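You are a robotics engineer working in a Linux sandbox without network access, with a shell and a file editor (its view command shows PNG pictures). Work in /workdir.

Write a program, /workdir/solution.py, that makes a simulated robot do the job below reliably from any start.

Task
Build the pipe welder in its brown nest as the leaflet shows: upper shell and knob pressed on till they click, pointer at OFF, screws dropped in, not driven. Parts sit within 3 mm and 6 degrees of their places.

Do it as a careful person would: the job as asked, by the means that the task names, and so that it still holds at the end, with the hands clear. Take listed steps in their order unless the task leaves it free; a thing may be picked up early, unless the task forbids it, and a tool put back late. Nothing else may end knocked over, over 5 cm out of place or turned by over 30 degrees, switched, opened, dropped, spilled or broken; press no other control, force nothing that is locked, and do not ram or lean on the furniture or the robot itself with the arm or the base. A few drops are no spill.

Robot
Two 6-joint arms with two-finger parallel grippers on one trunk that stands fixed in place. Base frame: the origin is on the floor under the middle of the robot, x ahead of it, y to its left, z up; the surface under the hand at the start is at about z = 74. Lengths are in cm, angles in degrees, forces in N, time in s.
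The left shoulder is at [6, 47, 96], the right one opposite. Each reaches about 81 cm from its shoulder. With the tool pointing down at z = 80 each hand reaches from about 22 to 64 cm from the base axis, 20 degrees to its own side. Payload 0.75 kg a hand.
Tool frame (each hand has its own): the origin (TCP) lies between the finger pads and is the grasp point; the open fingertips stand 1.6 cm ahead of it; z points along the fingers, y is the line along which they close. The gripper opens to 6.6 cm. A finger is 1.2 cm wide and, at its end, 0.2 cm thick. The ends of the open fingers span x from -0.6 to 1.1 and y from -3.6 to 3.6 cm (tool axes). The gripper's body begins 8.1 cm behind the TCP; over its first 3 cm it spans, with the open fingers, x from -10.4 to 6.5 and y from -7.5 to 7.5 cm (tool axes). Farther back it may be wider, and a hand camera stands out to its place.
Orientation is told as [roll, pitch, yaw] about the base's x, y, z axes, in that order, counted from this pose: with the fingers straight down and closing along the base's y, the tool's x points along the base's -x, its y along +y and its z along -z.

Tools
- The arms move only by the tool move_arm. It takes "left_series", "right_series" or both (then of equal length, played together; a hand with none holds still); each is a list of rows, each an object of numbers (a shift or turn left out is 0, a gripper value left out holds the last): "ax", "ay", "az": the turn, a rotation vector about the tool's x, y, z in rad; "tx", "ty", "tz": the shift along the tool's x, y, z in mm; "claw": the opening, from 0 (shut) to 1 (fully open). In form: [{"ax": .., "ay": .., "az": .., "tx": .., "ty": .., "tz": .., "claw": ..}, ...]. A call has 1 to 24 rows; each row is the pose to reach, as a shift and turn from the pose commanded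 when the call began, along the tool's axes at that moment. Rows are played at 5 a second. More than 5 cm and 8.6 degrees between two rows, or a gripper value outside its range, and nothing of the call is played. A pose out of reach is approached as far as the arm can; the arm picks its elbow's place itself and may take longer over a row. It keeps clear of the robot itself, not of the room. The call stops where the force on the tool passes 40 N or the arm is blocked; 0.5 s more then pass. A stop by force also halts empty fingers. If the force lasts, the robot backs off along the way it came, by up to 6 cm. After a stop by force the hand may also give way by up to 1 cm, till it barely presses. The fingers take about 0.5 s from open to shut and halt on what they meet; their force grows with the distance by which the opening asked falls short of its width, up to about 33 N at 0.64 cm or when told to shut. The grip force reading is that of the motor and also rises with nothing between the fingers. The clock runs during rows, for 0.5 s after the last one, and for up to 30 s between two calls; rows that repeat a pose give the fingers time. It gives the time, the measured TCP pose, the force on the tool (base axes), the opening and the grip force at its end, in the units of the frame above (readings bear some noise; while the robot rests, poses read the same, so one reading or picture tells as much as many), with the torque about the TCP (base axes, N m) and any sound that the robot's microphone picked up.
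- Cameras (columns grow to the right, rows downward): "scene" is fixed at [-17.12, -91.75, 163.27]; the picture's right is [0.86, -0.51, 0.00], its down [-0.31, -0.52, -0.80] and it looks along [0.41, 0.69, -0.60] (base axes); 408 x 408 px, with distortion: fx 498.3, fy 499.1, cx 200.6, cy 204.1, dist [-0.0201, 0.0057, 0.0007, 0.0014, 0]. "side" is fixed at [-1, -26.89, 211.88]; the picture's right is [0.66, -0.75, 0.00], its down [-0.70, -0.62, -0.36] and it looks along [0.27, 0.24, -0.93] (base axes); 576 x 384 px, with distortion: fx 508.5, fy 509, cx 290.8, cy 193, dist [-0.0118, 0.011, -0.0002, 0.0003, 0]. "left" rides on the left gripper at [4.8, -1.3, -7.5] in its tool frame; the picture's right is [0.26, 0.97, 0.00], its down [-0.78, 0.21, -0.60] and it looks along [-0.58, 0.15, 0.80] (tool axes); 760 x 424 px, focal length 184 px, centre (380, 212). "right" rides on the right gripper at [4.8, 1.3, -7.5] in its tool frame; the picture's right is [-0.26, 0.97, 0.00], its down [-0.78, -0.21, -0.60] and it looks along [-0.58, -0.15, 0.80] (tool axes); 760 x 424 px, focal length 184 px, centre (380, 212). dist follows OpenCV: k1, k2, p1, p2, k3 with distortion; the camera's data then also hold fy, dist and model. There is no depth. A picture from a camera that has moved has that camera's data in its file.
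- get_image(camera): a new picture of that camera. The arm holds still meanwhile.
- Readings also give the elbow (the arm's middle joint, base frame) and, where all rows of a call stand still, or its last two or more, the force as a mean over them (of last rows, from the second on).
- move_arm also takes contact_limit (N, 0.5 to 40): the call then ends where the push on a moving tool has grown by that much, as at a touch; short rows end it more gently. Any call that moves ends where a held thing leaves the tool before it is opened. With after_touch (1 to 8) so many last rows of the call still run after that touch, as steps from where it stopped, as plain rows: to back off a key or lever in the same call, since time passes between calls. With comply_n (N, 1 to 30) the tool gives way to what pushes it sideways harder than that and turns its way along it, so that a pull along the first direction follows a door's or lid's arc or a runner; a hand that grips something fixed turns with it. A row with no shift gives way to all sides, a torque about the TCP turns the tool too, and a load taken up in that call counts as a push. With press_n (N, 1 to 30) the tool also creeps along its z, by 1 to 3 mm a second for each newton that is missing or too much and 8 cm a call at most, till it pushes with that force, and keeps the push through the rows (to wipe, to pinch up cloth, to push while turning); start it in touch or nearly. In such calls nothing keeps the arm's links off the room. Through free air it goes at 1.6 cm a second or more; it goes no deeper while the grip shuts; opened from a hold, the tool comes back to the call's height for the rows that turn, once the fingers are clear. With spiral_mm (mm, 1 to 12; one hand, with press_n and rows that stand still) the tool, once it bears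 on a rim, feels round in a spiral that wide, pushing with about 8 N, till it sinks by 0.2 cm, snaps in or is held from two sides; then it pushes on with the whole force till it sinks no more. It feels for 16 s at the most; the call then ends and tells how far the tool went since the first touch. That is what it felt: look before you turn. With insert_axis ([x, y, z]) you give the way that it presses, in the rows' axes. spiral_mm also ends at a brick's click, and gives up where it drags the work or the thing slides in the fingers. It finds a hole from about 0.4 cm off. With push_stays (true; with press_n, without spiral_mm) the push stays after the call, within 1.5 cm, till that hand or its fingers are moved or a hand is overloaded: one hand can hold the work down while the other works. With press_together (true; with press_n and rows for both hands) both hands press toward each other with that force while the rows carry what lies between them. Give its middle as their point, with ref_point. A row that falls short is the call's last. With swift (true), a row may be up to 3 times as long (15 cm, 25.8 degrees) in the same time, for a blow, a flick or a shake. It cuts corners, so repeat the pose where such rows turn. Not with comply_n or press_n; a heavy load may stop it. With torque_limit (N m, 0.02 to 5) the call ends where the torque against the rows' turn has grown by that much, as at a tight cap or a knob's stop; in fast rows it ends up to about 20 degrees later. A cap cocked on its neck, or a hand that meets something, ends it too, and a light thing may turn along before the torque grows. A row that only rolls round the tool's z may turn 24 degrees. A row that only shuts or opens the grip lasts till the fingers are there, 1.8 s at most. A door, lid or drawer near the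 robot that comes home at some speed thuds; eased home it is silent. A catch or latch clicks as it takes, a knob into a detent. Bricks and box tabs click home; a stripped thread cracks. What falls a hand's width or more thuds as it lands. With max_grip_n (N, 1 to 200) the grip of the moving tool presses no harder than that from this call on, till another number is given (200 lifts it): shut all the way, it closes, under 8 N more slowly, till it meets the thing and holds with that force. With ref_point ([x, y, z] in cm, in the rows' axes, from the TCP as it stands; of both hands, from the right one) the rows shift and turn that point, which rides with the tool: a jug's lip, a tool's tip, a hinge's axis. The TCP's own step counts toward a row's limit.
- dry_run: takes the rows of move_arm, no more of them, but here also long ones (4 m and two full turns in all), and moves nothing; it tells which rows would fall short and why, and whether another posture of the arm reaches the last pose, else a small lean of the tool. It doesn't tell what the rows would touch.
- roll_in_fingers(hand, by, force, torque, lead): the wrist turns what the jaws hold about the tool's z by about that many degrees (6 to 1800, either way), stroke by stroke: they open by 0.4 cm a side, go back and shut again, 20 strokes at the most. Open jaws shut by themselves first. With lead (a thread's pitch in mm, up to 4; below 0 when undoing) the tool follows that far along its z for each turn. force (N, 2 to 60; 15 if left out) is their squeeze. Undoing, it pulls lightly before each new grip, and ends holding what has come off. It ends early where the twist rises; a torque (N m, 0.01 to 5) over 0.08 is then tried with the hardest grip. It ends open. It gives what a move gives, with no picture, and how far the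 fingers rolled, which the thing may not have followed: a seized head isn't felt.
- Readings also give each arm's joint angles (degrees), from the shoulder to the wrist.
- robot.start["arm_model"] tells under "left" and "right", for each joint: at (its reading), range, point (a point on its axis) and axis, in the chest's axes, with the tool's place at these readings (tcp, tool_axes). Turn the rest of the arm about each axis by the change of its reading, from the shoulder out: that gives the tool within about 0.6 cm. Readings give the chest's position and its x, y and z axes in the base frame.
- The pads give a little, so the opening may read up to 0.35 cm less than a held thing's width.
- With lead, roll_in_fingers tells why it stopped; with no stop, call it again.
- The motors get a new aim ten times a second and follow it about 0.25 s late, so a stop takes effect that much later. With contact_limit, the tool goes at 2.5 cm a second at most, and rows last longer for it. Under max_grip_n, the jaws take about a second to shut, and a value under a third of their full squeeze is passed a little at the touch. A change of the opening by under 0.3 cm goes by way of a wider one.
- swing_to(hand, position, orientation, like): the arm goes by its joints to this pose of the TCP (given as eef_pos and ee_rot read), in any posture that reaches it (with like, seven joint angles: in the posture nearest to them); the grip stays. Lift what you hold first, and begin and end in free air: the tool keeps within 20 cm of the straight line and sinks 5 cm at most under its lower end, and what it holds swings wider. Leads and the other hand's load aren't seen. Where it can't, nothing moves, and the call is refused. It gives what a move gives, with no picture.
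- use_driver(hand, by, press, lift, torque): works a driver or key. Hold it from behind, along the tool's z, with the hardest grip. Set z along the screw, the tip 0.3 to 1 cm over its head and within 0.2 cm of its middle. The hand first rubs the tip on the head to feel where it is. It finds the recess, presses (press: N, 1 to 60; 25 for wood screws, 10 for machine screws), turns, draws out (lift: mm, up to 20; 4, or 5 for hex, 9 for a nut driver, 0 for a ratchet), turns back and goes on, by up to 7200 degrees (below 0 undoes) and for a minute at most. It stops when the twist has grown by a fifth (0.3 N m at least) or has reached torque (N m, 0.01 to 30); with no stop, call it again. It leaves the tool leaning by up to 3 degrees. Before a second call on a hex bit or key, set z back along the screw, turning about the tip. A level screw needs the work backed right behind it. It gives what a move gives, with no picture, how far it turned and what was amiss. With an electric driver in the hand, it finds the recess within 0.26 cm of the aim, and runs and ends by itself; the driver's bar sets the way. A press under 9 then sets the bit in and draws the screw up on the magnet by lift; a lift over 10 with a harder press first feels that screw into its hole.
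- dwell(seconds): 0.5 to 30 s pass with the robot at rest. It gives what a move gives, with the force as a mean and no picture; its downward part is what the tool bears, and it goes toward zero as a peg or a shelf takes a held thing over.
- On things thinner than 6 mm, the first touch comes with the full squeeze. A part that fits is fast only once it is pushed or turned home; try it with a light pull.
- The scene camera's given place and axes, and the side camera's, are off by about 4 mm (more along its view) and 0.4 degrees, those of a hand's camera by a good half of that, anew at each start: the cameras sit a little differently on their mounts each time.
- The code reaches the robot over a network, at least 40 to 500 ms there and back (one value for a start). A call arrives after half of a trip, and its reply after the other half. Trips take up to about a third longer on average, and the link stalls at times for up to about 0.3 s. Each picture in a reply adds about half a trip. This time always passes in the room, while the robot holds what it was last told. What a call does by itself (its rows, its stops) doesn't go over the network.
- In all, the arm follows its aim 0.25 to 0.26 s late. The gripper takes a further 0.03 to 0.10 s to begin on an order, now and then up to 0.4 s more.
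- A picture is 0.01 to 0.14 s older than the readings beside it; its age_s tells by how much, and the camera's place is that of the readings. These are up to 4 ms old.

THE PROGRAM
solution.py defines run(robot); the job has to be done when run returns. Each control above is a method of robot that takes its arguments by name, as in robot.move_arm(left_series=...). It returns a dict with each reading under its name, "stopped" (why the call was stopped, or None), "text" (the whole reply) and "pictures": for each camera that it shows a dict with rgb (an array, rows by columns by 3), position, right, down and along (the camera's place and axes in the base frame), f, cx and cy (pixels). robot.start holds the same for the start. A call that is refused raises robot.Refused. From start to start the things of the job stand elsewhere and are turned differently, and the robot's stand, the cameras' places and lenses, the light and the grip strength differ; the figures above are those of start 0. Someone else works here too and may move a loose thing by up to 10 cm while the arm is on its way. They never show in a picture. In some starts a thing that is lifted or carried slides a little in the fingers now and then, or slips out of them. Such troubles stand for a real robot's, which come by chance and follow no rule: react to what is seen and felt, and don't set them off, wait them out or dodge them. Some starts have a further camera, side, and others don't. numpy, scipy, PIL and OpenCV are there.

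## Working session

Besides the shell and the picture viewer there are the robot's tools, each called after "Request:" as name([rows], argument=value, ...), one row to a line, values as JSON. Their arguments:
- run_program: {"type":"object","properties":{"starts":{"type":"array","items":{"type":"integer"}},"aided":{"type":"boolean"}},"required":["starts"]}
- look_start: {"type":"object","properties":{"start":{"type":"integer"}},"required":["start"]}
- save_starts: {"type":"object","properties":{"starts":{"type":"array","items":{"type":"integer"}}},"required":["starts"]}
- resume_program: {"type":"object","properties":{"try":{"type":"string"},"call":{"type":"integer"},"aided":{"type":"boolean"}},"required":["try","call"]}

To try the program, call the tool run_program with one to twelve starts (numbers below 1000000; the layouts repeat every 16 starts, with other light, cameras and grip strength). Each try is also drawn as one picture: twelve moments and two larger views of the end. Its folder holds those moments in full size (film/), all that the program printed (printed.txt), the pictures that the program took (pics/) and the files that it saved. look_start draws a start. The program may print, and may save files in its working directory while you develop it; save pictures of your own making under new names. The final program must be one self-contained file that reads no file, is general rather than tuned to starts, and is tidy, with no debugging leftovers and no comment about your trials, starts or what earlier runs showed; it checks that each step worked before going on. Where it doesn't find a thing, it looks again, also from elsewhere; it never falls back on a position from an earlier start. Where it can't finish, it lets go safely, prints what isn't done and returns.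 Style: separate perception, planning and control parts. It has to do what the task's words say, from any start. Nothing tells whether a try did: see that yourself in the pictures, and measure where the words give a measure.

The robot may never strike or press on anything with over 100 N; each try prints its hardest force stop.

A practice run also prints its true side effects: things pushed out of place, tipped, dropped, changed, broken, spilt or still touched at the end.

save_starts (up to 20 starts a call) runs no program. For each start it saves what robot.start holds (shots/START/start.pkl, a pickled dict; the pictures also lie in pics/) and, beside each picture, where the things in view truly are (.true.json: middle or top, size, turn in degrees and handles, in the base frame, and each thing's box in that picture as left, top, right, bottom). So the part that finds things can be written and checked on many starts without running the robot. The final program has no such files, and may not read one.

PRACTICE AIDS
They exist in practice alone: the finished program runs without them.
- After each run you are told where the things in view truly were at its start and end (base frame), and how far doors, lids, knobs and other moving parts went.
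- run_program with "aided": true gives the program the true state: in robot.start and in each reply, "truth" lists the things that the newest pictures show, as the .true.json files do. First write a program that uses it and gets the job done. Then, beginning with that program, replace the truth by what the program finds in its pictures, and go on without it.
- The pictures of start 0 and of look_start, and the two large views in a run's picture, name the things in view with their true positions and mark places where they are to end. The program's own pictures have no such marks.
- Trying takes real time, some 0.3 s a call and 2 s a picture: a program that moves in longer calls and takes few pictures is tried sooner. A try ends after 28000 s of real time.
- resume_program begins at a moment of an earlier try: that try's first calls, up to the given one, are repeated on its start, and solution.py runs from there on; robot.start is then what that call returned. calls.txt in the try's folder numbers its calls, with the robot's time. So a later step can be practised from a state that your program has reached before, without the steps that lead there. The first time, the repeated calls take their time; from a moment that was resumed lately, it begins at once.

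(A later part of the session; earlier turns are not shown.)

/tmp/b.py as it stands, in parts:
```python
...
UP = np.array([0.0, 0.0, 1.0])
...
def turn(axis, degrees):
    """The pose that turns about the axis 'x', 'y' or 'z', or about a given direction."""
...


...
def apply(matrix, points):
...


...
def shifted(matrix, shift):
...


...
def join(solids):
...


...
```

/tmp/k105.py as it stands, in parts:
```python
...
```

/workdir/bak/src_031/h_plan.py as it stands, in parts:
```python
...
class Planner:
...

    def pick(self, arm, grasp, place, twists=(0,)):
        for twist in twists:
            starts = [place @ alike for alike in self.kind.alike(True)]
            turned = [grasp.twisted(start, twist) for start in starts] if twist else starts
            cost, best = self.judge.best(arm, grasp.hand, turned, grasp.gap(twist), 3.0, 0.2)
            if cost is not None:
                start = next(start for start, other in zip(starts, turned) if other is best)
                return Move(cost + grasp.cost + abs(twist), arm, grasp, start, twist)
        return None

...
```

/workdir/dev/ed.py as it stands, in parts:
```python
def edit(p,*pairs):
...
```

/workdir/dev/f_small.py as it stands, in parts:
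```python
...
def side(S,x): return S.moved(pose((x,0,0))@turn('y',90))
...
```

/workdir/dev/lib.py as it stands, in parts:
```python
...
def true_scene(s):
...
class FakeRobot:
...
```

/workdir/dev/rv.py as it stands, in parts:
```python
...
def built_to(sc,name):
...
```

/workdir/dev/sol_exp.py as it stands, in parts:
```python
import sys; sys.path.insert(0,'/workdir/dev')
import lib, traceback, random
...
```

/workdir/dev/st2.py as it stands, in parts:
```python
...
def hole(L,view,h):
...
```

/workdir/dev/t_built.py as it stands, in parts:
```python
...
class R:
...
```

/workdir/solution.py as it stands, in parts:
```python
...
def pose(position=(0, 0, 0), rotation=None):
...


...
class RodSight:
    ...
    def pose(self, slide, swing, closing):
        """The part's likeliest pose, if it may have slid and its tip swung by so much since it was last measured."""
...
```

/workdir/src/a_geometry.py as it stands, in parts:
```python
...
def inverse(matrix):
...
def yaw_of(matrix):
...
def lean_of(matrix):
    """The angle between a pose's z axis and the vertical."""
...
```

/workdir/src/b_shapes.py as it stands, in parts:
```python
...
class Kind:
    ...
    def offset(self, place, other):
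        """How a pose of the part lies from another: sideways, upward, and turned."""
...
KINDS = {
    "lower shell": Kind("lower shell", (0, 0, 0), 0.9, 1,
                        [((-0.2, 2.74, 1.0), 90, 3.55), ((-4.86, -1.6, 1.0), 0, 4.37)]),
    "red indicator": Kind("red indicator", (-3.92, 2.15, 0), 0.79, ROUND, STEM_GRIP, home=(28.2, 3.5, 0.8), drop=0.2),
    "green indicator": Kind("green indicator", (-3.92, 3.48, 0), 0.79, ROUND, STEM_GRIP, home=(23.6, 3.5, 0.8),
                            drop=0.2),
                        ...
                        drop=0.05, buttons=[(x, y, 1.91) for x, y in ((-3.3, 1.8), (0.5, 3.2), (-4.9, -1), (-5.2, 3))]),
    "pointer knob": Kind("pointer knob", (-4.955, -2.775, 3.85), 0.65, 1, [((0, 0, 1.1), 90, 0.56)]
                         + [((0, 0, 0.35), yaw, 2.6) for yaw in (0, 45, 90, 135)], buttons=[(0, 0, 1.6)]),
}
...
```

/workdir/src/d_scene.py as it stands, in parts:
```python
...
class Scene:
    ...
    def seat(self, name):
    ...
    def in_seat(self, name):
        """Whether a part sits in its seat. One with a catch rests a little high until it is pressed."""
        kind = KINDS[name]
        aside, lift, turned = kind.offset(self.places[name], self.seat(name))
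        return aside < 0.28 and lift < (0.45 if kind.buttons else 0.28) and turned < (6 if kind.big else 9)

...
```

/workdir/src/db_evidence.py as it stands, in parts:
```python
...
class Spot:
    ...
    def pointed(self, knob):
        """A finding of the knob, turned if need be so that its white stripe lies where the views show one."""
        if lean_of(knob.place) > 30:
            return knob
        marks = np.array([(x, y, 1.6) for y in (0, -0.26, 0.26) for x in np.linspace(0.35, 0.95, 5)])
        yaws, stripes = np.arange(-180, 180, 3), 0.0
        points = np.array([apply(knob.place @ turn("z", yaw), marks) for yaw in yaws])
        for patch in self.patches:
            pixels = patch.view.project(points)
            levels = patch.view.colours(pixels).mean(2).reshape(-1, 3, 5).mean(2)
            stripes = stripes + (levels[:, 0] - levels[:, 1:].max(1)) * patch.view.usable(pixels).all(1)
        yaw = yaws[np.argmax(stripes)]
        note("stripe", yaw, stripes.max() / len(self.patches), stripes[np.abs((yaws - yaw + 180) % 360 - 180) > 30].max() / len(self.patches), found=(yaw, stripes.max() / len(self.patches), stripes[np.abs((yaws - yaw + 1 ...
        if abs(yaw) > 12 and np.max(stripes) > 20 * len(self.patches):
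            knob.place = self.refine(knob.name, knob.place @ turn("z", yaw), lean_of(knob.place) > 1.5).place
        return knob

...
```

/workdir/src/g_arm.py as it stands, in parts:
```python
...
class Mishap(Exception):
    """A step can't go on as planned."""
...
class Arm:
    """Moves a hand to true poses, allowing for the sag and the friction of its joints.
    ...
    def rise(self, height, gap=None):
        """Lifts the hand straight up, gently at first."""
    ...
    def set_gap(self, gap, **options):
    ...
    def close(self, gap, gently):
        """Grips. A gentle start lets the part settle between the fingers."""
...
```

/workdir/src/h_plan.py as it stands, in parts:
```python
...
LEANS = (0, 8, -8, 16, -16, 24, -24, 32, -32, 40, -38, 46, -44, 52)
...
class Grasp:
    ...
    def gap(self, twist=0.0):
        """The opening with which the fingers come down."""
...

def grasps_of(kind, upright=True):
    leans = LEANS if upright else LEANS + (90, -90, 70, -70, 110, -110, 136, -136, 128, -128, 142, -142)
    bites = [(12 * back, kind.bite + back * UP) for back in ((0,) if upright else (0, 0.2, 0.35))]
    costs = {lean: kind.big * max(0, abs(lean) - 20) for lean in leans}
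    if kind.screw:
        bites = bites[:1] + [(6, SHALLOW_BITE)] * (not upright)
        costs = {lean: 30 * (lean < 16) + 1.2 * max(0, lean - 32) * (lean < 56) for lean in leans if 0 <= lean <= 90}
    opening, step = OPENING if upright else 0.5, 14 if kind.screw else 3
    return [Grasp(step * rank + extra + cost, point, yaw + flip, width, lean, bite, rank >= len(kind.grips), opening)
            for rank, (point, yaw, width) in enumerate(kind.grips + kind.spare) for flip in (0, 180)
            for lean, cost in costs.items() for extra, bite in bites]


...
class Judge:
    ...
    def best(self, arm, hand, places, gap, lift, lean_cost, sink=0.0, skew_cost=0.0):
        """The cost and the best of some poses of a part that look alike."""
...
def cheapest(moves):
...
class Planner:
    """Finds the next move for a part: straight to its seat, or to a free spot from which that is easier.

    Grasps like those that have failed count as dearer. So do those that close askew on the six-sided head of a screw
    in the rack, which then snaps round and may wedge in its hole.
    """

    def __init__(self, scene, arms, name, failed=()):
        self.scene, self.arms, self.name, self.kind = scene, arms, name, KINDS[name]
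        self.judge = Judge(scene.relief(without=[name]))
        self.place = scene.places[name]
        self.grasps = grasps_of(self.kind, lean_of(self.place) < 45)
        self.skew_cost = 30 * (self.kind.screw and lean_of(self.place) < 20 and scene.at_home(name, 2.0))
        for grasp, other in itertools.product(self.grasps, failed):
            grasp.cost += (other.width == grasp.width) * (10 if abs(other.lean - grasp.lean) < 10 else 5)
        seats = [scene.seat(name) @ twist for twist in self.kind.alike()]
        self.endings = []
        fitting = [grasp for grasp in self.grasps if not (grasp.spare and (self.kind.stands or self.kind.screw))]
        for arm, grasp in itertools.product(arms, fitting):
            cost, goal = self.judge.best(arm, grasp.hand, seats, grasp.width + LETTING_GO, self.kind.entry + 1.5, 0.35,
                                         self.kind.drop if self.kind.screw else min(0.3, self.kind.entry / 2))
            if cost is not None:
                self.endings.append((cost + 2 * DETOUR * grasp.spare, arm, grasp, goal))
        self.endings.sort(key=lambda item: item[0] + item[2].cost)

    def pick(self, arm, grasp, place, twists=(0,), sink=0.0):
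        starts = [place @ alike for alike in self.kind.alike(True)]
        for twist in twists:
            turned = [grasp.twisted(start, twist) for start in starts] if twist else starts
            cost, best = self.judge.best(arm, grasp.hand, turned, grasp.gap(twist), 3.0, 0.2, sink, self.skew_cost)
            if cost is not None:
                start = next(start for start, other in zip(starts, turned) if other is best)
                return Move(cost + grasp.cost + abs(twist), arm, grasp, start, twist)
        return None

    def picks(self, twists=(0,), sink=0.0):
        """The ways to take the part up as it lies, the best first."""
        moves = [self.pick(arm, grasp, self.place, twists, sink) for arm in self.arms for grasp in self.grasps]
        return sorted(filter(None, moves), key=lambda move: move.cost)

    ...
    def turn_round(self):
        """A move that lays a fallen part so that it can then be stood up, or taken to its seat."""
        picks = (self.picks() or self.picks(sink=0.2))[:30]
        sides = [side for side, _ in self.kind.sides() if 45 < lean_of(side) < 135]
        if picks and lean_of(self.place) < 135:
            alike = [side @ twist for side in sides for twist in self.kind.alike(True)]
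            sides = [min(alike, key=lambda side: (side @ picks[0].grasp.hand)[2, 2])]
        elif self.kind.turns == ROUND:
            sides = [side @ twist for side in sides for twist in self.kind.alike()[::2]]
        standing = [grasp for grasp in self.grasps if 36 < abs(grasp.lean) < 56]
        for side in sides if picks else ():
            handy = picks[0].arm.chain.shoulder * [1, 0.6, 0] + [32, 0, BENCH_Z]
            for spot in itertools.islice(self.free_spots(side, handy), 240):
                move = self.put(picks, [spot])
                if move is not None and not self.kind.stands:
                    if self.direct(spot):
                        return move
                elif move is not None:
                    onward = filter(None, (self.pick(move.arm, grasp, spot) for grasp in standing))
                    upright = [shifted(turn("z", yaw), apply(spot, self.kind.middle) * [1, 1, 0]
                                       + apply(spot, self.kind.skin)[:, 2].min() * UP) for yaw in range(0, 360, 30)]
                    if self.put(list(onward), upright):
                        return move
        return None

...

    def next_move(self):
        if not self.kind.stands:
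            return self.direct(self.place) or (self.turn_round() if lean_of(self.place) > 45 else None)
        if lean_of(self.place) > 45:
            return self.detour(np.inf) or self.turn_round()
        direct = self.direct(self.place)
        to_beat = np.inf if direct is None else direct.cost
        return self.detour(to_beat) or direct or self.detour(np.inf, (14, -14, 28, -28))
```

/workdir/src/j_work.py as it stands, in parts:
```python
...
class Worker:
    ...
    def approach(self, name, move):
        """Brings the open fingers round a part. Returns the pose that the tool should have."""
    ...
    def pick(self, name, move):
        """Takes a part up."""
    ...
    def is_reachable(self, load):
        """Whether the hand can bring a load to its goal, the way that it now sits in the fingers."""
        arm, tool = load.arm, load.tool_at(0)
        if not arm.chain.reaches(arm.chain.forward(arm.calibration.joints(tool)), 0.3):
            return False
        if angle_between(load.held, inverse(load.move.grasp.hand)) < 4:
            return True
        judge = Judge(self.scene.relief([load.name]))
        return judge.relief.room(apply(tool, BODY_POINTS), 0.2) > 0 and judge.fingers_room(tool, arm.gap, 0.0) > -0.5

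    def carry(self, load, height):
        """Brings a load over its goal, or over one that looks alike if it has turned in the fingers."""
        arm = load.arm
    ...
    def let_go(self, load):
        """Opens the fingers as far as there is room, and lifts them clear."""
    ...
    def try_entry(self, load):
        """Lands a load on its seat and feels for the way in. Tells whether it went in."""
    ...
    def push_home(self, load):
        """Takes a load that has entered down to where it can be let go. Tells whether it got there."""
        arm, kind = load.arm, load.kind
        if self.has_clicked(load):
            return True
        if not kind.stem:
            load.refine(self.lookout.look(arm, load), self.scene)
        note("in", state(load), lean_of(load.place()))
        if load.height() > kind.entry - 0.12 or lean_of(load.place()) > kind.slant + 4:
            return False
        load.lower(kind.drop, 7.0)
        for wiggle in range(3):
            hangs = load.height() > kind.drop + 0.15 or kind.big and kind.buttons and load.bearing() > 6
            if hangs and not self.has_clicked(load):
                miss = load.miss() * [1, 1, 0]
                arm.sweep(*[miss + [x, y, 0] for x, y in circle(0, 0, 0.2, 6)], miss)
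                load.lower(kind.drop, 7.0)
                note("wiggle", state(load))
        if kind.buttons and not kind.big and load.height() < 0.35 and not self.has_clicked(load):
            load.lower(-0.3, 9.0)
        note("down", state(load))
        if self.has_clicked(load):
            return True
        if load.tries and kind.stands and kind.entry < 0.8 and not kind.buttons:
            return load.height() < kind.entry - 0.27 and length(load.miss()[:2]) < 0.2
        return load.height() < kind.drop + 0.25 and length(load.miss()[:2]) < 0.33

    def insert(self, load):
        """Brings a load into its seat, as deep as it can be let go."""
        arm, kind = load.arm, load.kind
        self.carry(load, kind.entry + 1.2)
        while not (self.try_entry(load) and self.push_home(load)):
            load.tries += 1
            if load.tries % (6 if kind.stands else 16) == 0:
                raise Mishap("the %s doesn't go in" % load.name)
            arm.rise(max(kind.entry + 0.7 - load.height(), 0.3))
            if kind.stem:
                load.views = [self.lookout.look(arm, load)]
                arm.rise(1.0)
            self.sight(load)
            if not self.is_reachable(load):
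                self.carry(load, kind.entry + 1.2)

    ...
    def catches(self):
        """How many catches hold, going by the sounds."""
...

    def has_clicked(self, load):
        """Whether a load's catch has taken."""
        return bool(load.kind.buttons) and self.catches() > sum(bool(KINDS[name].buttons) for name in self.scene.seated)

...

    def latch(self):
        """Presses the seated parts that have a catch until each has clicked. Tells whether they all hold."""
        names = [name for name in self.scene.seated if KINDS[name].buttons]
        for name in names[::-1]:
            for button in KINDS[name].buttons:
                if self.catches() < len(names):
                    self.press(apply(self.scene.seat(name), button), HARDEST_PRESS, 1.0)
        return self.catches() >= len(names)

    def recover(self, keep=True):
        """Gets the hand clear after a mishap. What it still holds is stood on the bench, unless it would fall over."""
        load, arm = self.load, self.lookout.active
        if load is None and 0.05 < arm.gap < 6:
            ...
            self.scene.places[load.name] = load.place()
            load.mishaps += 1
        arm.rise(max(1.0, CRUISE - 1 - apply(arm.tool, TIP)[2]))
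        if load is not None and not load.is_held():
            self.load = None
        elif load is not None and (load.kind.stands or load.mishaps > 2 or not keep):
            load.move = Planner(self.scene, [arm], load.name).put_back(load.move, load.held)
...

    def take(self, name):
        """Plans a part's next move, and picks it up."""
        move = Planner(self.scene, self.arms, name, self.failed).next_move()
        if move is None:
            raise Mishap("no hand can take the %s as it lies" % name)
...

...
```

```bash
cd /workdir && grep -n "^def \|^class " src/a_geometry.py && sed -n '/^def yaw_of/,/^def /p' src/a_geometry.py && cat dev/ed.py && cat > /tmp/e36.py <<'EOF'
import sys; sys.path.insert(0,'/workdir/dev')
from ed import edit
edit('/workdir/src/b_shapes.py',
 ('''0.65, 1, [((0, 0, 1.1), 90, 0.56)]
                         + [((0, 0, 0.35), yaw, 2.6) for yaw in (0, 45, 90, 135)], buttons''',
  '''0.65, 1, [((0, 0, 1.1), 90, 0.56)],
                         [((0, 0, 0.35), yaw, 2.6) for yaw in (0, 45, 90, 135)], buttons'''))
edit('/workdir/src/d_scene.py',
 ('''turned < (6 if kind.big else 9)''','''turned < (6 if kind.big else 5 if kind.buttons else 9)'''))
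edit('/workdir/src/db_evidence.py',
 ('if abs(yaw) > 12 and','if abs(yaw) > 4 and'))
edit('/workdir/src/h_plan.py',
 ('''def grasps_of(kind, upright=True):
    leans = LEANS if upright else''','''def grasps_of(kind, easy):
    """The ways to hold a part. One that has fallen over, or is hemmed in, may also be held less surely."""
    leans = LEANS if easy else'''),
 ('((0,) if upright else','((0,) if easy else'),
 ('* (not upright)','* (not easy)'),
 ('OPENING if upright else 0.5','OPENING if easy else 0.5'),
 ('''    in the rack, which then snaps round and may wedge in its hole.
    """

    def __init__(self, scene, arms, name, failed=()):''','''    in the rack, which then snaps round and may wedge in its hole.
    slack: how far short of a grasp the fingers may stop, where the part is hemmed in.
    """

    def __init__(self, scene, arms, name, failed=(), slack=0.0):'''),
 ('''        self.place = scene.places[name]
        self.grasps = grasps_of(self.kind, lean_of(self.place) < 45)''','''        self.place, self.slack = scene.places[name], slack
        self.grasps = grasps_of(self.kind, lean_of(self.place) < 45 and not slack)'''),
 ('''    def pick(self, arm, grasp, place, twists=(0,), sink=0.0):''','''    def pick(self, arm, grasp, place, twists=(0,)):'''),
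 ('''            cost, best = self.judge.best(arm, grasp.hand, turned, grasp.gap(twist), 3.0, 0.2, sink, self.skew_cost)''',
  '''            cost, best = self.judge.best(arm, grasp.hand, turned, grasp.gap(twist), 3.0, 0.2,
                                         self.slack * (place is self.place), self.skew_cost)'''),
 ('''    def picks(self, twists=(0,), sink=0.0):''','''    def picks(self, twists=(0,)):'''),
 ('self.pick(arm, grasp, self.place, twists, sink)','self.pick(arm, grasp, self.place, twists)'),
 ('picks = (self.picks() or self.picks(sink=0.2))[:30]','picks = self.picks()[:30]'),
 ('''    def next_move(self):''','''    def turning(self):
        """A move in which the fingers, as they close, turn a part toward the way that it points in its seat."""
        twist = np.clip(yaw_of(inverse(self.place) @ self.scene.seat(self.name)), -25, 25)
        return cheapest(pick for pick in self.picks([twist]) if not pick.grasp.spare)

    def next_move(self):'''))
edit('/workdir/src/j_work.py',
 ('''        if self.has_clicked(load):
            return True
        if not kind.stem:''','''        if self.has_clicked(load.name):
            return True
        if not kind.stem:'''),
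 ('if hangs and not self.has_clicked(load):','if hangs and not self.has_clicked(load.name):'),
 ('< 0.35 and not self.has_clicked(load):','< 0.35 and not self.has_clicked(load.name):'),
 ('''        if self.has_clicked(load):
            return True
        if load.tries and''','''        if load.tries and'''),
 ('while not (self.try_entry(load) and self.push_home(load)):','while not (self.try_entry(load) and self.push_home(load) or self.has_clicked(load.name)):'),
 ('''    def has_clicked(self, load):
        """Whether a load's catch has taken."""
        return bool(load.kind.buttons) and self.catches() > sum(bool(KINDS[name].buttons) for name in self.scene.seated)''',
  '''    def has_clicked(self, name):
        """Whether the catch of the part that is being set in has taken. It must then not be lifted any more."""
        earlier = sum(bool(KINDS[other].buttons) for other in self.scene.seated)
        return bool(KINDS[name].buttons) and self.catches() > earlier'''),
 ('''    def latch(self):''','''    def turn_in_place(self, name):
        """Turns the knob on its shaft toward OFF."""
        move = Planner(self.scene, self.arms, name, slack=0.1).turning()
        if move is None:
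            raise Mishap("no hand can turn the %s" % name)
        self.approach(name, move)
        move.arm.close(0.0, True)
        move.arm.set_gap(2.0)
        move.arm.rise(3.0)

    def latch(self):'''),
 ('''            load.mishaps += 1
        arm.rise(''','''            load.mishaps += 1
            if load.mishaps > 4 or self.has_clicked(load.name):
                self.let_go(load)
                load = None
        arm.rise('''),
 ('''        move = Planner(self.scene, self.arms, name, self.failed).next_move()
        if move is None:''','''        moves = (Planner(self.scene, self.arms, name, self.failed, slack).next_move() for slack in (0, 0.03, 0.2, 0.35))
        move = next(filter(None, moves), None)
        if move is None:'''),
 ('''                return True
            if KINDS[name].crown and''','''                return True
            if self.has_clicked(name):
                if not KINDS[name].big:
                    self.turn_in_place(name)
                return KINDS[name].big
            if KINDS[name].crown and'''))
EOF
python /tmp/e36.py && python build.py /tmp/s36.py | grep -v "unused local"; cat dev/rv.py | head -60
```

```text
23:def pose(position=(0, 0, 0), rotation=None):
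31:def spin(vector):
36:def spin_vector(rotation):
41:def turn(axis, degrees):
47:def flat_pose(x, y, z, yaw=0.0):
51:def inverse(matrix):
56:def apply(matrix, points):
60:def unit(vectors):
65:def length(vector):
69:def nearest_rotation(matrix):
74:def angle_between(first, second):
80:def yaw_of(matrix):
84:def lean_of(matrix):
89:def nudged(matrix, step):
94:def difference(first, second):
99:def shifted(matrix, shift):
103:def blend(first, second, share):
107:def circle(x, y, radius, count=16):
112:def rectangle(x0, x1, y0, y1, corner=0.0):
120:def cross2(a, b):
124:def inset(outline, distance):
131:def convex_pieces(outline):
149:class Solid:
188:def join(solids):
193:def loft(layers, colour, caps=True):
205:def prism(outline, z0, z1, colour):
209:def block(x0, x1, y0, y1, z0, z1, colour, corner=0.0):
213:def lathe(profile, colour, count=16):
218:def fence(outer, inner, z0, z1, colour):
222:def decal(outline, z, colour):
def yaw_of(matrix):
    return float(np.degrees(np.arctan2(matrix[1, 0] - matrix[0, 1], matrix[0, 0] + matrix[1, 1])))


def lean_of(matrix):
def edit(p,*pairs):
    s=open(p).read()
    for a,b in pairs:
        assert s.count(a)==1,(p,a[:60],s.count(a))
        s=s.replace(a,b)
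    open(p,'w').write(s)
def between(p,a,b):
    s=open(p).read(); i=s.index(a); return s[i:s.index(b,i)]
undefined set() unused {'run'}
long [(878, 130)]
3126 lines
"""placed views from the pictures of a tidy run"""
from lib import *
import lib
LOG['f']=open('/dev/null','w'); LOG['pics']=False
def pics_of(run):
    out=[]
    for f in sorted(glob.glob('/workdir/runs/%s/pics/*.json'%run),key=lambda f:int(os.path.basename(f).split('_')[0])):
        n,h=os.path.basename(f)[:-5].split('_')
        if h in('left','right'): out.append((int(n),h,f))
    return out
def load_pic(f):
    p=json.load(open(f)); p['rgb']=np.ascontiguousarray(cv2.imread(f[:-4]+'png')[...,::-1]); return p
def guess_gap(cam,p):
    v=View(p,cam.mount); best=(-9,0); g=cv2.GaussianBlur(p['rgb'].max(2).astype(np.float32),(0,0),.7)
    for gap in np.arange(0,6.7,.1):
        z=np.linspace(-1.5,1.2,8); sc=0
        for sg in(-1,1):
            P=np.c_[-0.13-0.365*(1.6-z),sg*(gap/2+FINGER_TAPER*(1.6-z)),z]; u=v.project(P)
            a,b=(cv2.remap(g,(u+[sg*d,0])[None].astype(np.float32),None,1)[0] for d in(2.5,-2.5)); sc+=np.clip((b-a)/40,-1,1).mean()
        best=max(best,(sc,gap))
    return best[1]
def views_of(run,want,hand=None):
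    """want: picture numbers; calibrates on the first pictures and on the ten before"""
    s=int(run.split('start')[1]); st=startof(s%16); sc=true_scene(s%16); P=pics_of(run); out={}
    for h in('left','right'):
        mine=[x for x in P if x[1]==h]
        if not any(x[0] in want for x in mine): continue
        cal=Calibration(Chain(st['arm_model'][h],st['chest position'])); cam=HandCamera(st['pictures'][h],tool_of(st,h),cal)
        for i,(n,_,f) in enumerate(mine):
            if not(i<9 or any(x[0] in want for x in mine[i:i+4])): continue
            p=load_pic(f); gap=[6.6,6.6,4,2.5,1.5][i] if i<5 else guess_gap(cam,p)
            if cam.mount_views<4: cam.learn_mount(p,gap)
            if i==0: continue
            v=cam.view(p,gap); v.bare=v.hidden; fit=cam.locate(v,STATION,sc.station,BENCH_TOP.moved(sc.station)); v.placed=fit.support>0.4; v.gap=gap; v.sup=fit.support
            if n in want: out[n]=v
    return sc,out
def lookout_of(sc):
    k=Lookout.__new__(Lookout); k.scene=sc; return k
def built_to(sc,name):
    for n in KINDS:
        if n==name: break
        sc.seat_part(n)
```

```bash
cd /workdir && cat > /tmp/e36b.py <<'EOF'
import sys; sys.path.insert(0,'/workdir/dev')
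from ed import edit
edit('/workdir/src/h_plan.py',
 ('''    def turning(self):
        """A move in which the fingers, as they close, turn a part toward the way that it points in its seat."""
        twist = np.clip(yaw_of(inverse(self.place) @ self.scene.seat(self.name)), -25, 25)
''','''    def turning(self, twist):
        """A move in which the fingers, as they close, only turn the part."""
'''))
edit('/workdir/src/j_work.py',
 ('''    def turn_in_place(self, name):
        """Turns the knob on its shaft toward OFF."""
        move = Planner(self.scene, self.arms, name, slack=0.1).turning()
''','''    def set_pointer(self, name):
        """Turns the knob on its shaft toward OFF. Tells whether it pointed there already."""
        twist = yaw_of(inverse(self.scene.places[name]) @ self.scene.seat(name))
        if abs(twist) < 5:
            return True
        move = Planner(self.scene, self.arms, name, slack=0.1).turning(np.clip(twist, -25, 25))
'''),
 ('''        move.arm.rise(3.0)
''','''        move.arm.rise(3.0)
        return False
'''),
 ('''            if self.has_clicked(name):
                if not KINDS[name].big:
                    self.turn_in_place(name)
                return KINDS[name].big
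''','''            if self.has_clicked(name) and KINDS[name].offset(scene.places[name], scene.seat(name))[0] < 1:
                return KINDS[name].big or self.set_pointer(name)
'''),
 ('''        moves = (Planner(self.scene, self.arms, name, self.failed, slack).next_move() for slack in (0, 0.03, 0.2, 0.35))
        move = next(filter(None, moves), None)
''','''        planners = (Planner(self.scene, self.arms, name, self.failed, slack) for slack in (0, 0.03, 0.2, 0.35))
        move = next(filter(None, (planner.next_move() for planner in planners)), None)
'''))
edit('/workdir/src/d_scene.py',
 ('''        return aside < 0.28 and lift < (0.45 if kind.buttons else 0.28) and turned < (6 if kind.big else 5 if kind.buttons else 9)''',
  '''        return aside < 0.28 and (lift < 0.45 and turned < 5.5 if kind.buttons else
                                 lift < 0.28 and turned < (6 if kind.big else 9))'''))
EOF
python /tmp/e36b.py && python build.py /tmp/s36.py | grep -v "unused local"
cat > /tmp/p36.py <<'EOF'
import sys; sys.path.insert(0,'/workdir/dev')
from rv import *
import time
from multiprocessing import Pool
def job(s):
    out=[]; rng=np.random.default_rng(s)
    arms=[Arm(FakeRobot(s),h,[]) for h in('left','right')]
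    name='pointer knob'; sc=true_scene(s); built_to(sc,name); p0=sc.places[name]
    r=[]
    for yaw in (0,60,120,180,240,300):
        sc.places[name]=p0@turn('z',yaw); m=Planner(sc,arms,name).next_move()
        r.append('None' if m is None else '%s%.1f/%d/%s/%d'%(m.arm.side[0],m.grasp.width,m.grasp.lean,'S' if m.to_seat else 'd',m.cost))
    sc.places[name]=sc.seat(name)@turn('z',-17); m=Planner(sc,arms,name,slack=.1).turning(17)
    r.append('turn '+('None' if m is None else '%s %d %d'%(m.arm.side[0],m.grasp.lean,m.cost)))
    out.append('%d knob '%s+' '.join(r))
    return '\n'.join(out)
with Pool(8) as p:
    for o in p.imap(job,range(16)): print(o)
EOF
nproc; time python /tmp/p36.py
```

```text
undefined set() unused {'run'}
long []
3128 lines
2
0 knob r0.6/0/S/2 r0.6/0/S/1 r0.6/0/S/1 r0.6/0/S/2 r0.6/0/S/2 r0.6/0/S/2 turn r 0 18
1 knob r0.6/0/S/2 r0.6/0/S/2 r0.6/0/S/1 r0.6/0/S/0 r0.6/0/S/0 r0.6/0/S/1 turn r 0 17
2 knob r0.6/0/S/1 r0.6/0/S/0 r0.6/0/S/0 r0.6/0/S/1 r0.6/0/S/2 r0.6/0/S/2 turn r 0 17
3 knob r0.6/8/S/5 r0.6/8/S/5 r0.6/-8/S/7 r0.6/8/S/6 r0.6/8/S/5 r0.6/8/S/4 turn l 0 17
4 knob r0.6/0/S/0 r0.6/0/S/0 r0.6/0/S/1 r0.6/0/S/1 r0.6/0/S/1 r0.6/0/S/1 turn r 0 17
5 knob r0.6/0/S/1 r0.6/0/S/0 r0.6/0/S/0 r0.6/0/S/1 r0.6/0/S/1 r0.6/0/S/1 turn r 0 17
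6 knob r0.6/0/S/1 r0.6/0/S/2 r0.6/0/S/3 r0.6/0/S/3 r0.6/0/S/2 r0.6/0/S/2 turn r 0 17
7 knob r0.6/0/S/1 r0.6/0/S/2 r0.6/0/S/2 r0.6/0/S/2 r0.6/0/S/2 r0.6/0/S/1 turn r 0 18
8 knob r0.6/0/S/0 r0.6/0/S/1 r0.6/0/S/1 r0.6/0/S/1 r0.6/0/S/1 r0.6/0/S/0 turn r 0 17
9 knob r0.6/0/S/2 r0.6/0/S/2 r0.6/0/S/1 r0.6/0/S/0 r0.6/0/S/0 r0.6/0/S/1 turn r 0 17
10 knob r0.6/0/S/1 r0.6/0/S/2 r0.6/0/S/2 r0.6/0/S/2 r0.6/0/S/2 r0.6/0/S/1 turn r 0 18
11 knob r0.6/0/S/0 r0.6/0/S/1 r0.6/0/S/1 r0.6/0/S/1 r0.6/0/S/1 r0.6/0/S/0 turn r 0 17
12 knob r0.6/0/S/1 r0.6/0/S/0 r0.6/0/S/0 r0.6/0/S/1 r0.6/0/S/1 r0.6/0/S/1 turn r 0 17
13 knob r0.6/8/S/6 r0.6/8/S/5 r0.6/8/S/5 r0.6/8/S/5 r0.6/8/S/5 r0.6/-8/S/7 turn l 0 17
14 knob r0.6/0/S/2 r0.6/0/S/2 r0.6/0/S/1 r0.6/0/S/0 r0.6/0/S/0 r0.6/0/S/1 turn r 0 17
15 knob r0.6/0/S/2 r0.6/0/S/2 r0.6/0/S/2 r0.6/0/S/1 r0.6/0/S/1 r0.6/0/S/2 turn r 0 18
real	0m8.443s
user	0m14.998s
sys	0m0.778s
```

```bash
cd /workdir && cat > /tmp/p36b.py <<'EOF'
import sys; sys.path.insert(0,'/workdir/dev')
from rv import *
import time
from multiprocessing import Pool
def job(a):
    s,name=a; rng=np.random.default_rng(s)
    arms=[Arm(FakeRobot(s),h,[]) for h in('left','right')]
    sc=true_scene(s); built_to(sc,name); K=KINDS[name]; r=[]
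    for ax,ang in (('x',22),('x',-22),('y',15),('y',-15)):
        p=sc.seat(name)@turn(ax,ang); p=shifted(p,(sc.seat(name)[2,3]+0.02-apply(p,K.skin)[:,2].min())*UP); sc.places[name]=p; t=time.time()
        for sl in (0,.03,.2,.35):
            m=Planner(sc,arms,name,slack=sl).next_move()
            if m: break
        r.append(('NONE' if m is None else '%.2f:%.1f/%d/%s'%(sl,m.grasp.width,m.grasp.lean,'S' if m.to_seat else 'd'))+'(%ds)'%(time.time()-t))
    return '%2d %-16s '%(s,name)+'  '.join(r)
with Pool(8) as p:
    for o in p.imap(job,[(s,n) for n in ('blue capacitor','terminal block','rocker switch','mains inlet','dial thermostat','lamp keeper','mica shield') for s in (11,2,5,8)]): print(o,flush=True)
EOF
time timeout 150 python /tmp/p36b.py
```

```text
11 blue capacitor   0.00:1.8/-16/d(4s)  0.00:1.8/52/d(6s)  0.00:0.8/0/S(0s)  0.03:1.8/-8/S(3s)
 2 blue capacitor   0.00:1.8/-16/d(4s)  0.00:1.8/52/d(7s)  0.00:0.8/0/S(0s)  0.03:1.8/-8/S(3s)
 5 blue capacitor   0.00:1.8/-16/d(4s)  0.03:0.8/16/S(2s)  0.00:0.8/0/S(0s)  0.03:1.8/-8/S(3s)
 8 blue capacitor   0.00:1.8/-16/d(4s)  0.00:1.8/52/d(7s)  0.00:0.8/0/S(0s)  0.03:1.8/-8/S(3s)
11 terminal block   0.00:1.6/-8/S(0s)  0.00:1.6/0/S(0s)  0.00:2.2/-8/S(0s)  0.00:2.2/8/S(0s)
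 2 terminal block   0.00:1.6/-8/S(0s)  0.00:1.6/0/S(0s)  0.00:2.2/-8/S(0s)  0.00:2.2/8/S(0s)
 5 terminal block   0.00:1.6/-8/S(0s)  0.00:1.6/16/S(0s)  0.00:2.2/-8/S(0s)  0.00:2.2/8/S(0s)
 8 terminal block   0.00:1.6/-8/S(0s)  0.00:1.6/0/S(0s)  0.00:2.2/-8/S(0s)  0.00:2.2/8/S(0s)
11 rocker switch    0.00:1.8/0/S(0s)  0.00:1.8/0/S(0s)  0.00:1.9/0/S(0s)  0.00:1.9/-16/S(0s)
 2 rocker switch    0.00:1.8/0/S(0s)  0.00:1.8/0/S(0s)  0.00:1.9/0/S(0s)  0.00:1.9/-16/S(0s)
 5 rocker switch    0.00:1.8/0/S(0s)  0.00:1.8/8/S(0s)  0.00:1.9/0/S(0s)  0.00:1.9/-16/S(0s)
 8 rocker switch    0.00:1.8/0/S(0s)  0.00:1.8/0/S(0s)  0.00:1.9/0/S(0s)  0.00:1.9/-16/S(0s)
11 mains inlet      0.00:1.5/-8/S(0s)  0.00:1.5/0/S(0s)  0.00:1.9/0/S(0s)  0.00:1.9/0/S(0s)
 2 mains inlet      0.00:1.5/0/S(0s)  0.00:1.5/0/S(0s)  0.00:1.9/0/S(0s)  0.00:1.9/0/S(0s)
 5 mains inlet      0.00:1.5/0/S(0s)  0.00:1.5/0/S(0s)  0.00:1.9/0/S(0s)  0.00:1.9/0/S(0s)
 8 mains inlet      0.00:1.5/-8/S(0s)  0.00:1.5/0/S(0s)  0.00:1.9/0/S(0s)  0.00:1.9/0/S(0s)
11 dial thermostat  0.00:0.6/-8/d(5s)  0.00:1.9/0/S(0s)  0.00:0.6/-8/d(3s)  0.00:0.6/0/d(3s)
 2 dial thermostat  0.00:0.6/0/d(5s)  0.00:1.9/0/S(0s)  0.00:0.6/-8/d(3s)  0.00:0.6/0/d(2s)
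 5 dial thermostat  0.00:0.6/-16/d(5s)  0.00:1.9/24/S(0s)  0.00:0.6/-8/d(4s)  0.00:0.6/8/d(3s)
 8 dial thermostat  0.00:0.6/-16/d(5s)  0.00:1.9/0/S(0s)  0.00:0.6/-8/d(4s)  0.00:0.6/0/d(3s)
11 lamp keeper      0.00:1.2/0/S(0s)  0.00:1.2/0/S(0s)  0.00:1.2/-8/S(0s)  0.00:1.2/0/S(0s)
 2 lamp keeper      0.00:1.2/0/S(0s)  0.00:1.2/8/S(0s)  0.00:1.2/-8/S(0s)  0.00:1.2/0/S(0s)
 5 lamp keeper      0.00:1.2/0/S(0s)  0.00:1.2/24/S(0s)  0.00:1.2/8/S(0s)  0.00:1.2/-8/S(0s)
 8 lamp keeper      0.00:1.2/0/S(0s)  0.00:1.2/0/S(0s)  0.00:1.2/-8/S(0s)  0.00:1.2/0/S(0s)
11 mica shield      0.00:0.2/0/S(0s)  0.00:0.2/0/S(0s)  0.00:3.2/-16/S(0s)  0.00:0.2/0/S(0s)
 2 mica shield      0.00:0.2/0/S(0s)  0.00:0.2/16/S(0s)  0.00:3.2/-16/S(0s)  0.00:0.2/-8/S(0s)
 5 mica shield      0.00:0.2/8/S(0s)  0.00:0.2/-24/S(0s)  0.00:3.2/16/S(0s)  0.00:0.2/24/S(0s)
 8 mica shield      0.00:0.2/0/S(0s)  0.00:0.2/0/S(0s)  0.00:3.2/-16/S(0s)  0.00:0.2/0/S(0s)
real	0m18.951s
user	0m35.844s
sys	0m0.885s
```

```bash
cd /workdir && cat > /tmp/p107b.py <<'EOF'
import sys; sys.path.insert(0,'/workdir/dev')
from rv import *
s=11; name='blue capacitor'; sc=true_scene(s); built_to(sc,name); arms=[Arm(FakeRobot(s),h,[]) for h in('left','right')]
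for dy,dz,a in ((-0.3,0.35,-22),(0.3,0.35,22),(-0.3,0.45,-30),(-0.2,0.25,-14)):
    sc.places[name]=sc.seat(name)@pose([0.02,dy,dz])@turn('x',a)
    for sl in (0,.03,.2,.35):
        m=Planner(sc,arms,name,slack=sl).next_move()
        if m: break
    print(a, m and (sl,m.arm.side,m.grasp.width,m.grasp.lean,m.to_seat,round(m.cost)))
EOF
(python /tmp/p107b.py; python /tmp/k105.py 2>&1 | cut -c1-200 | tail -14) & (python build.py | grep -v "unused local"; timeout 200 python dev/t_built.py solution.py 032_start67 2>&1 | tail -22 | cut -c1-160); wait
```

```text
undefined set() unused {'run'}
long []
3128 lines
-22 (0.03, 'right', 0.76, 16, True, 19)
22 (0.03, 'right', 0.76, -16, True, 19)
-30 (0.03, 'right', 0.76, 24, True, 22)
-14 (0.03, 'right', 0.76, 16, True, 18)
{552: (np.float64(2.5), 0.55), 560: (np.float64(2.4), 0.55), 567: (np.float64(4.0), 0.6), 570: (np.float64(6.6), 0.61), 572: (np.float64(6.6), 0.67), 574: (np.float64(2.6), 0.48)}
0 c0 measure upper shell 0.66 289 [-0.5 0.1 -0.2|-0.0 0.0 -0.1] 
0 c0 measure upper shell 0.54 210 [0.2 -0.4 0.1|-0.0 -0.0 -0.1] 
0 c0 stripe -15 150.23 3.12 
0 c0 standing pointer knob sc 0.6 q 0.35 sup 0.34 [0.2 0.2 -0.3|-0.2 -0.3 -17.1] True 
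[567] (0.03346068761348025, np.float64(-0.028337337011407726), 17.103221439382963) -17.09898037370921 0.3873533290586561
0 c0 stripe -18 141.01 7.06 
0 c0 standing pointer knob sc 0.6 q 0.31 sup 0.32 [0.0 0.6 -0.2|0.1 0.0 -17.1] True 
[570, 572] (0.054865858134243925, np.float64(-0.020663615379049816), 17.121823686312858) -17.121655010450624 0.06539348043814212
0 c0 stripe -18 192.38 4.19 
0 c0 standing pointer knob sc 0.6 q 0.38 sup 0.31 [-0.1 0.6 -0.3|0.0 0.0 -19.3] True 
[574] (0.066423092066144, np.float64(-0.02545930612363634), 19.2804181032569) -19.280413580261865 0.011572449137709192
 158 s: the lower shell is in
 190 s: the red indicator is in
 221 s: the green indicator is in
 286 s: the lamp keeper is in
 340 s: the mica shield is in
 400 s: the dial thermostat is in
 469 s: the shaft bush is in
 554 s: the terminal block is in
 606 s: the blue capacitor is in
 656 s: the rocker switch is in
 718 s: the mains inlet is in
 771 s: the heater unit is in
 844 s: the upper shell is in
differs at 525 move_arm move_arm 140 140
 891 s: the pointer knob is in
 936 s: the screw 1 is in
 971 s: the screw 2 is in
1009 s: the screw 3 is in
1076 s: the screw 4 is in
diverged 734
```

```bash
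cd /workdir && cp -r src bak/src_036 && cp solution.py bak/solution_036.py && python -c "import solution"
```

```text
(no output)
```

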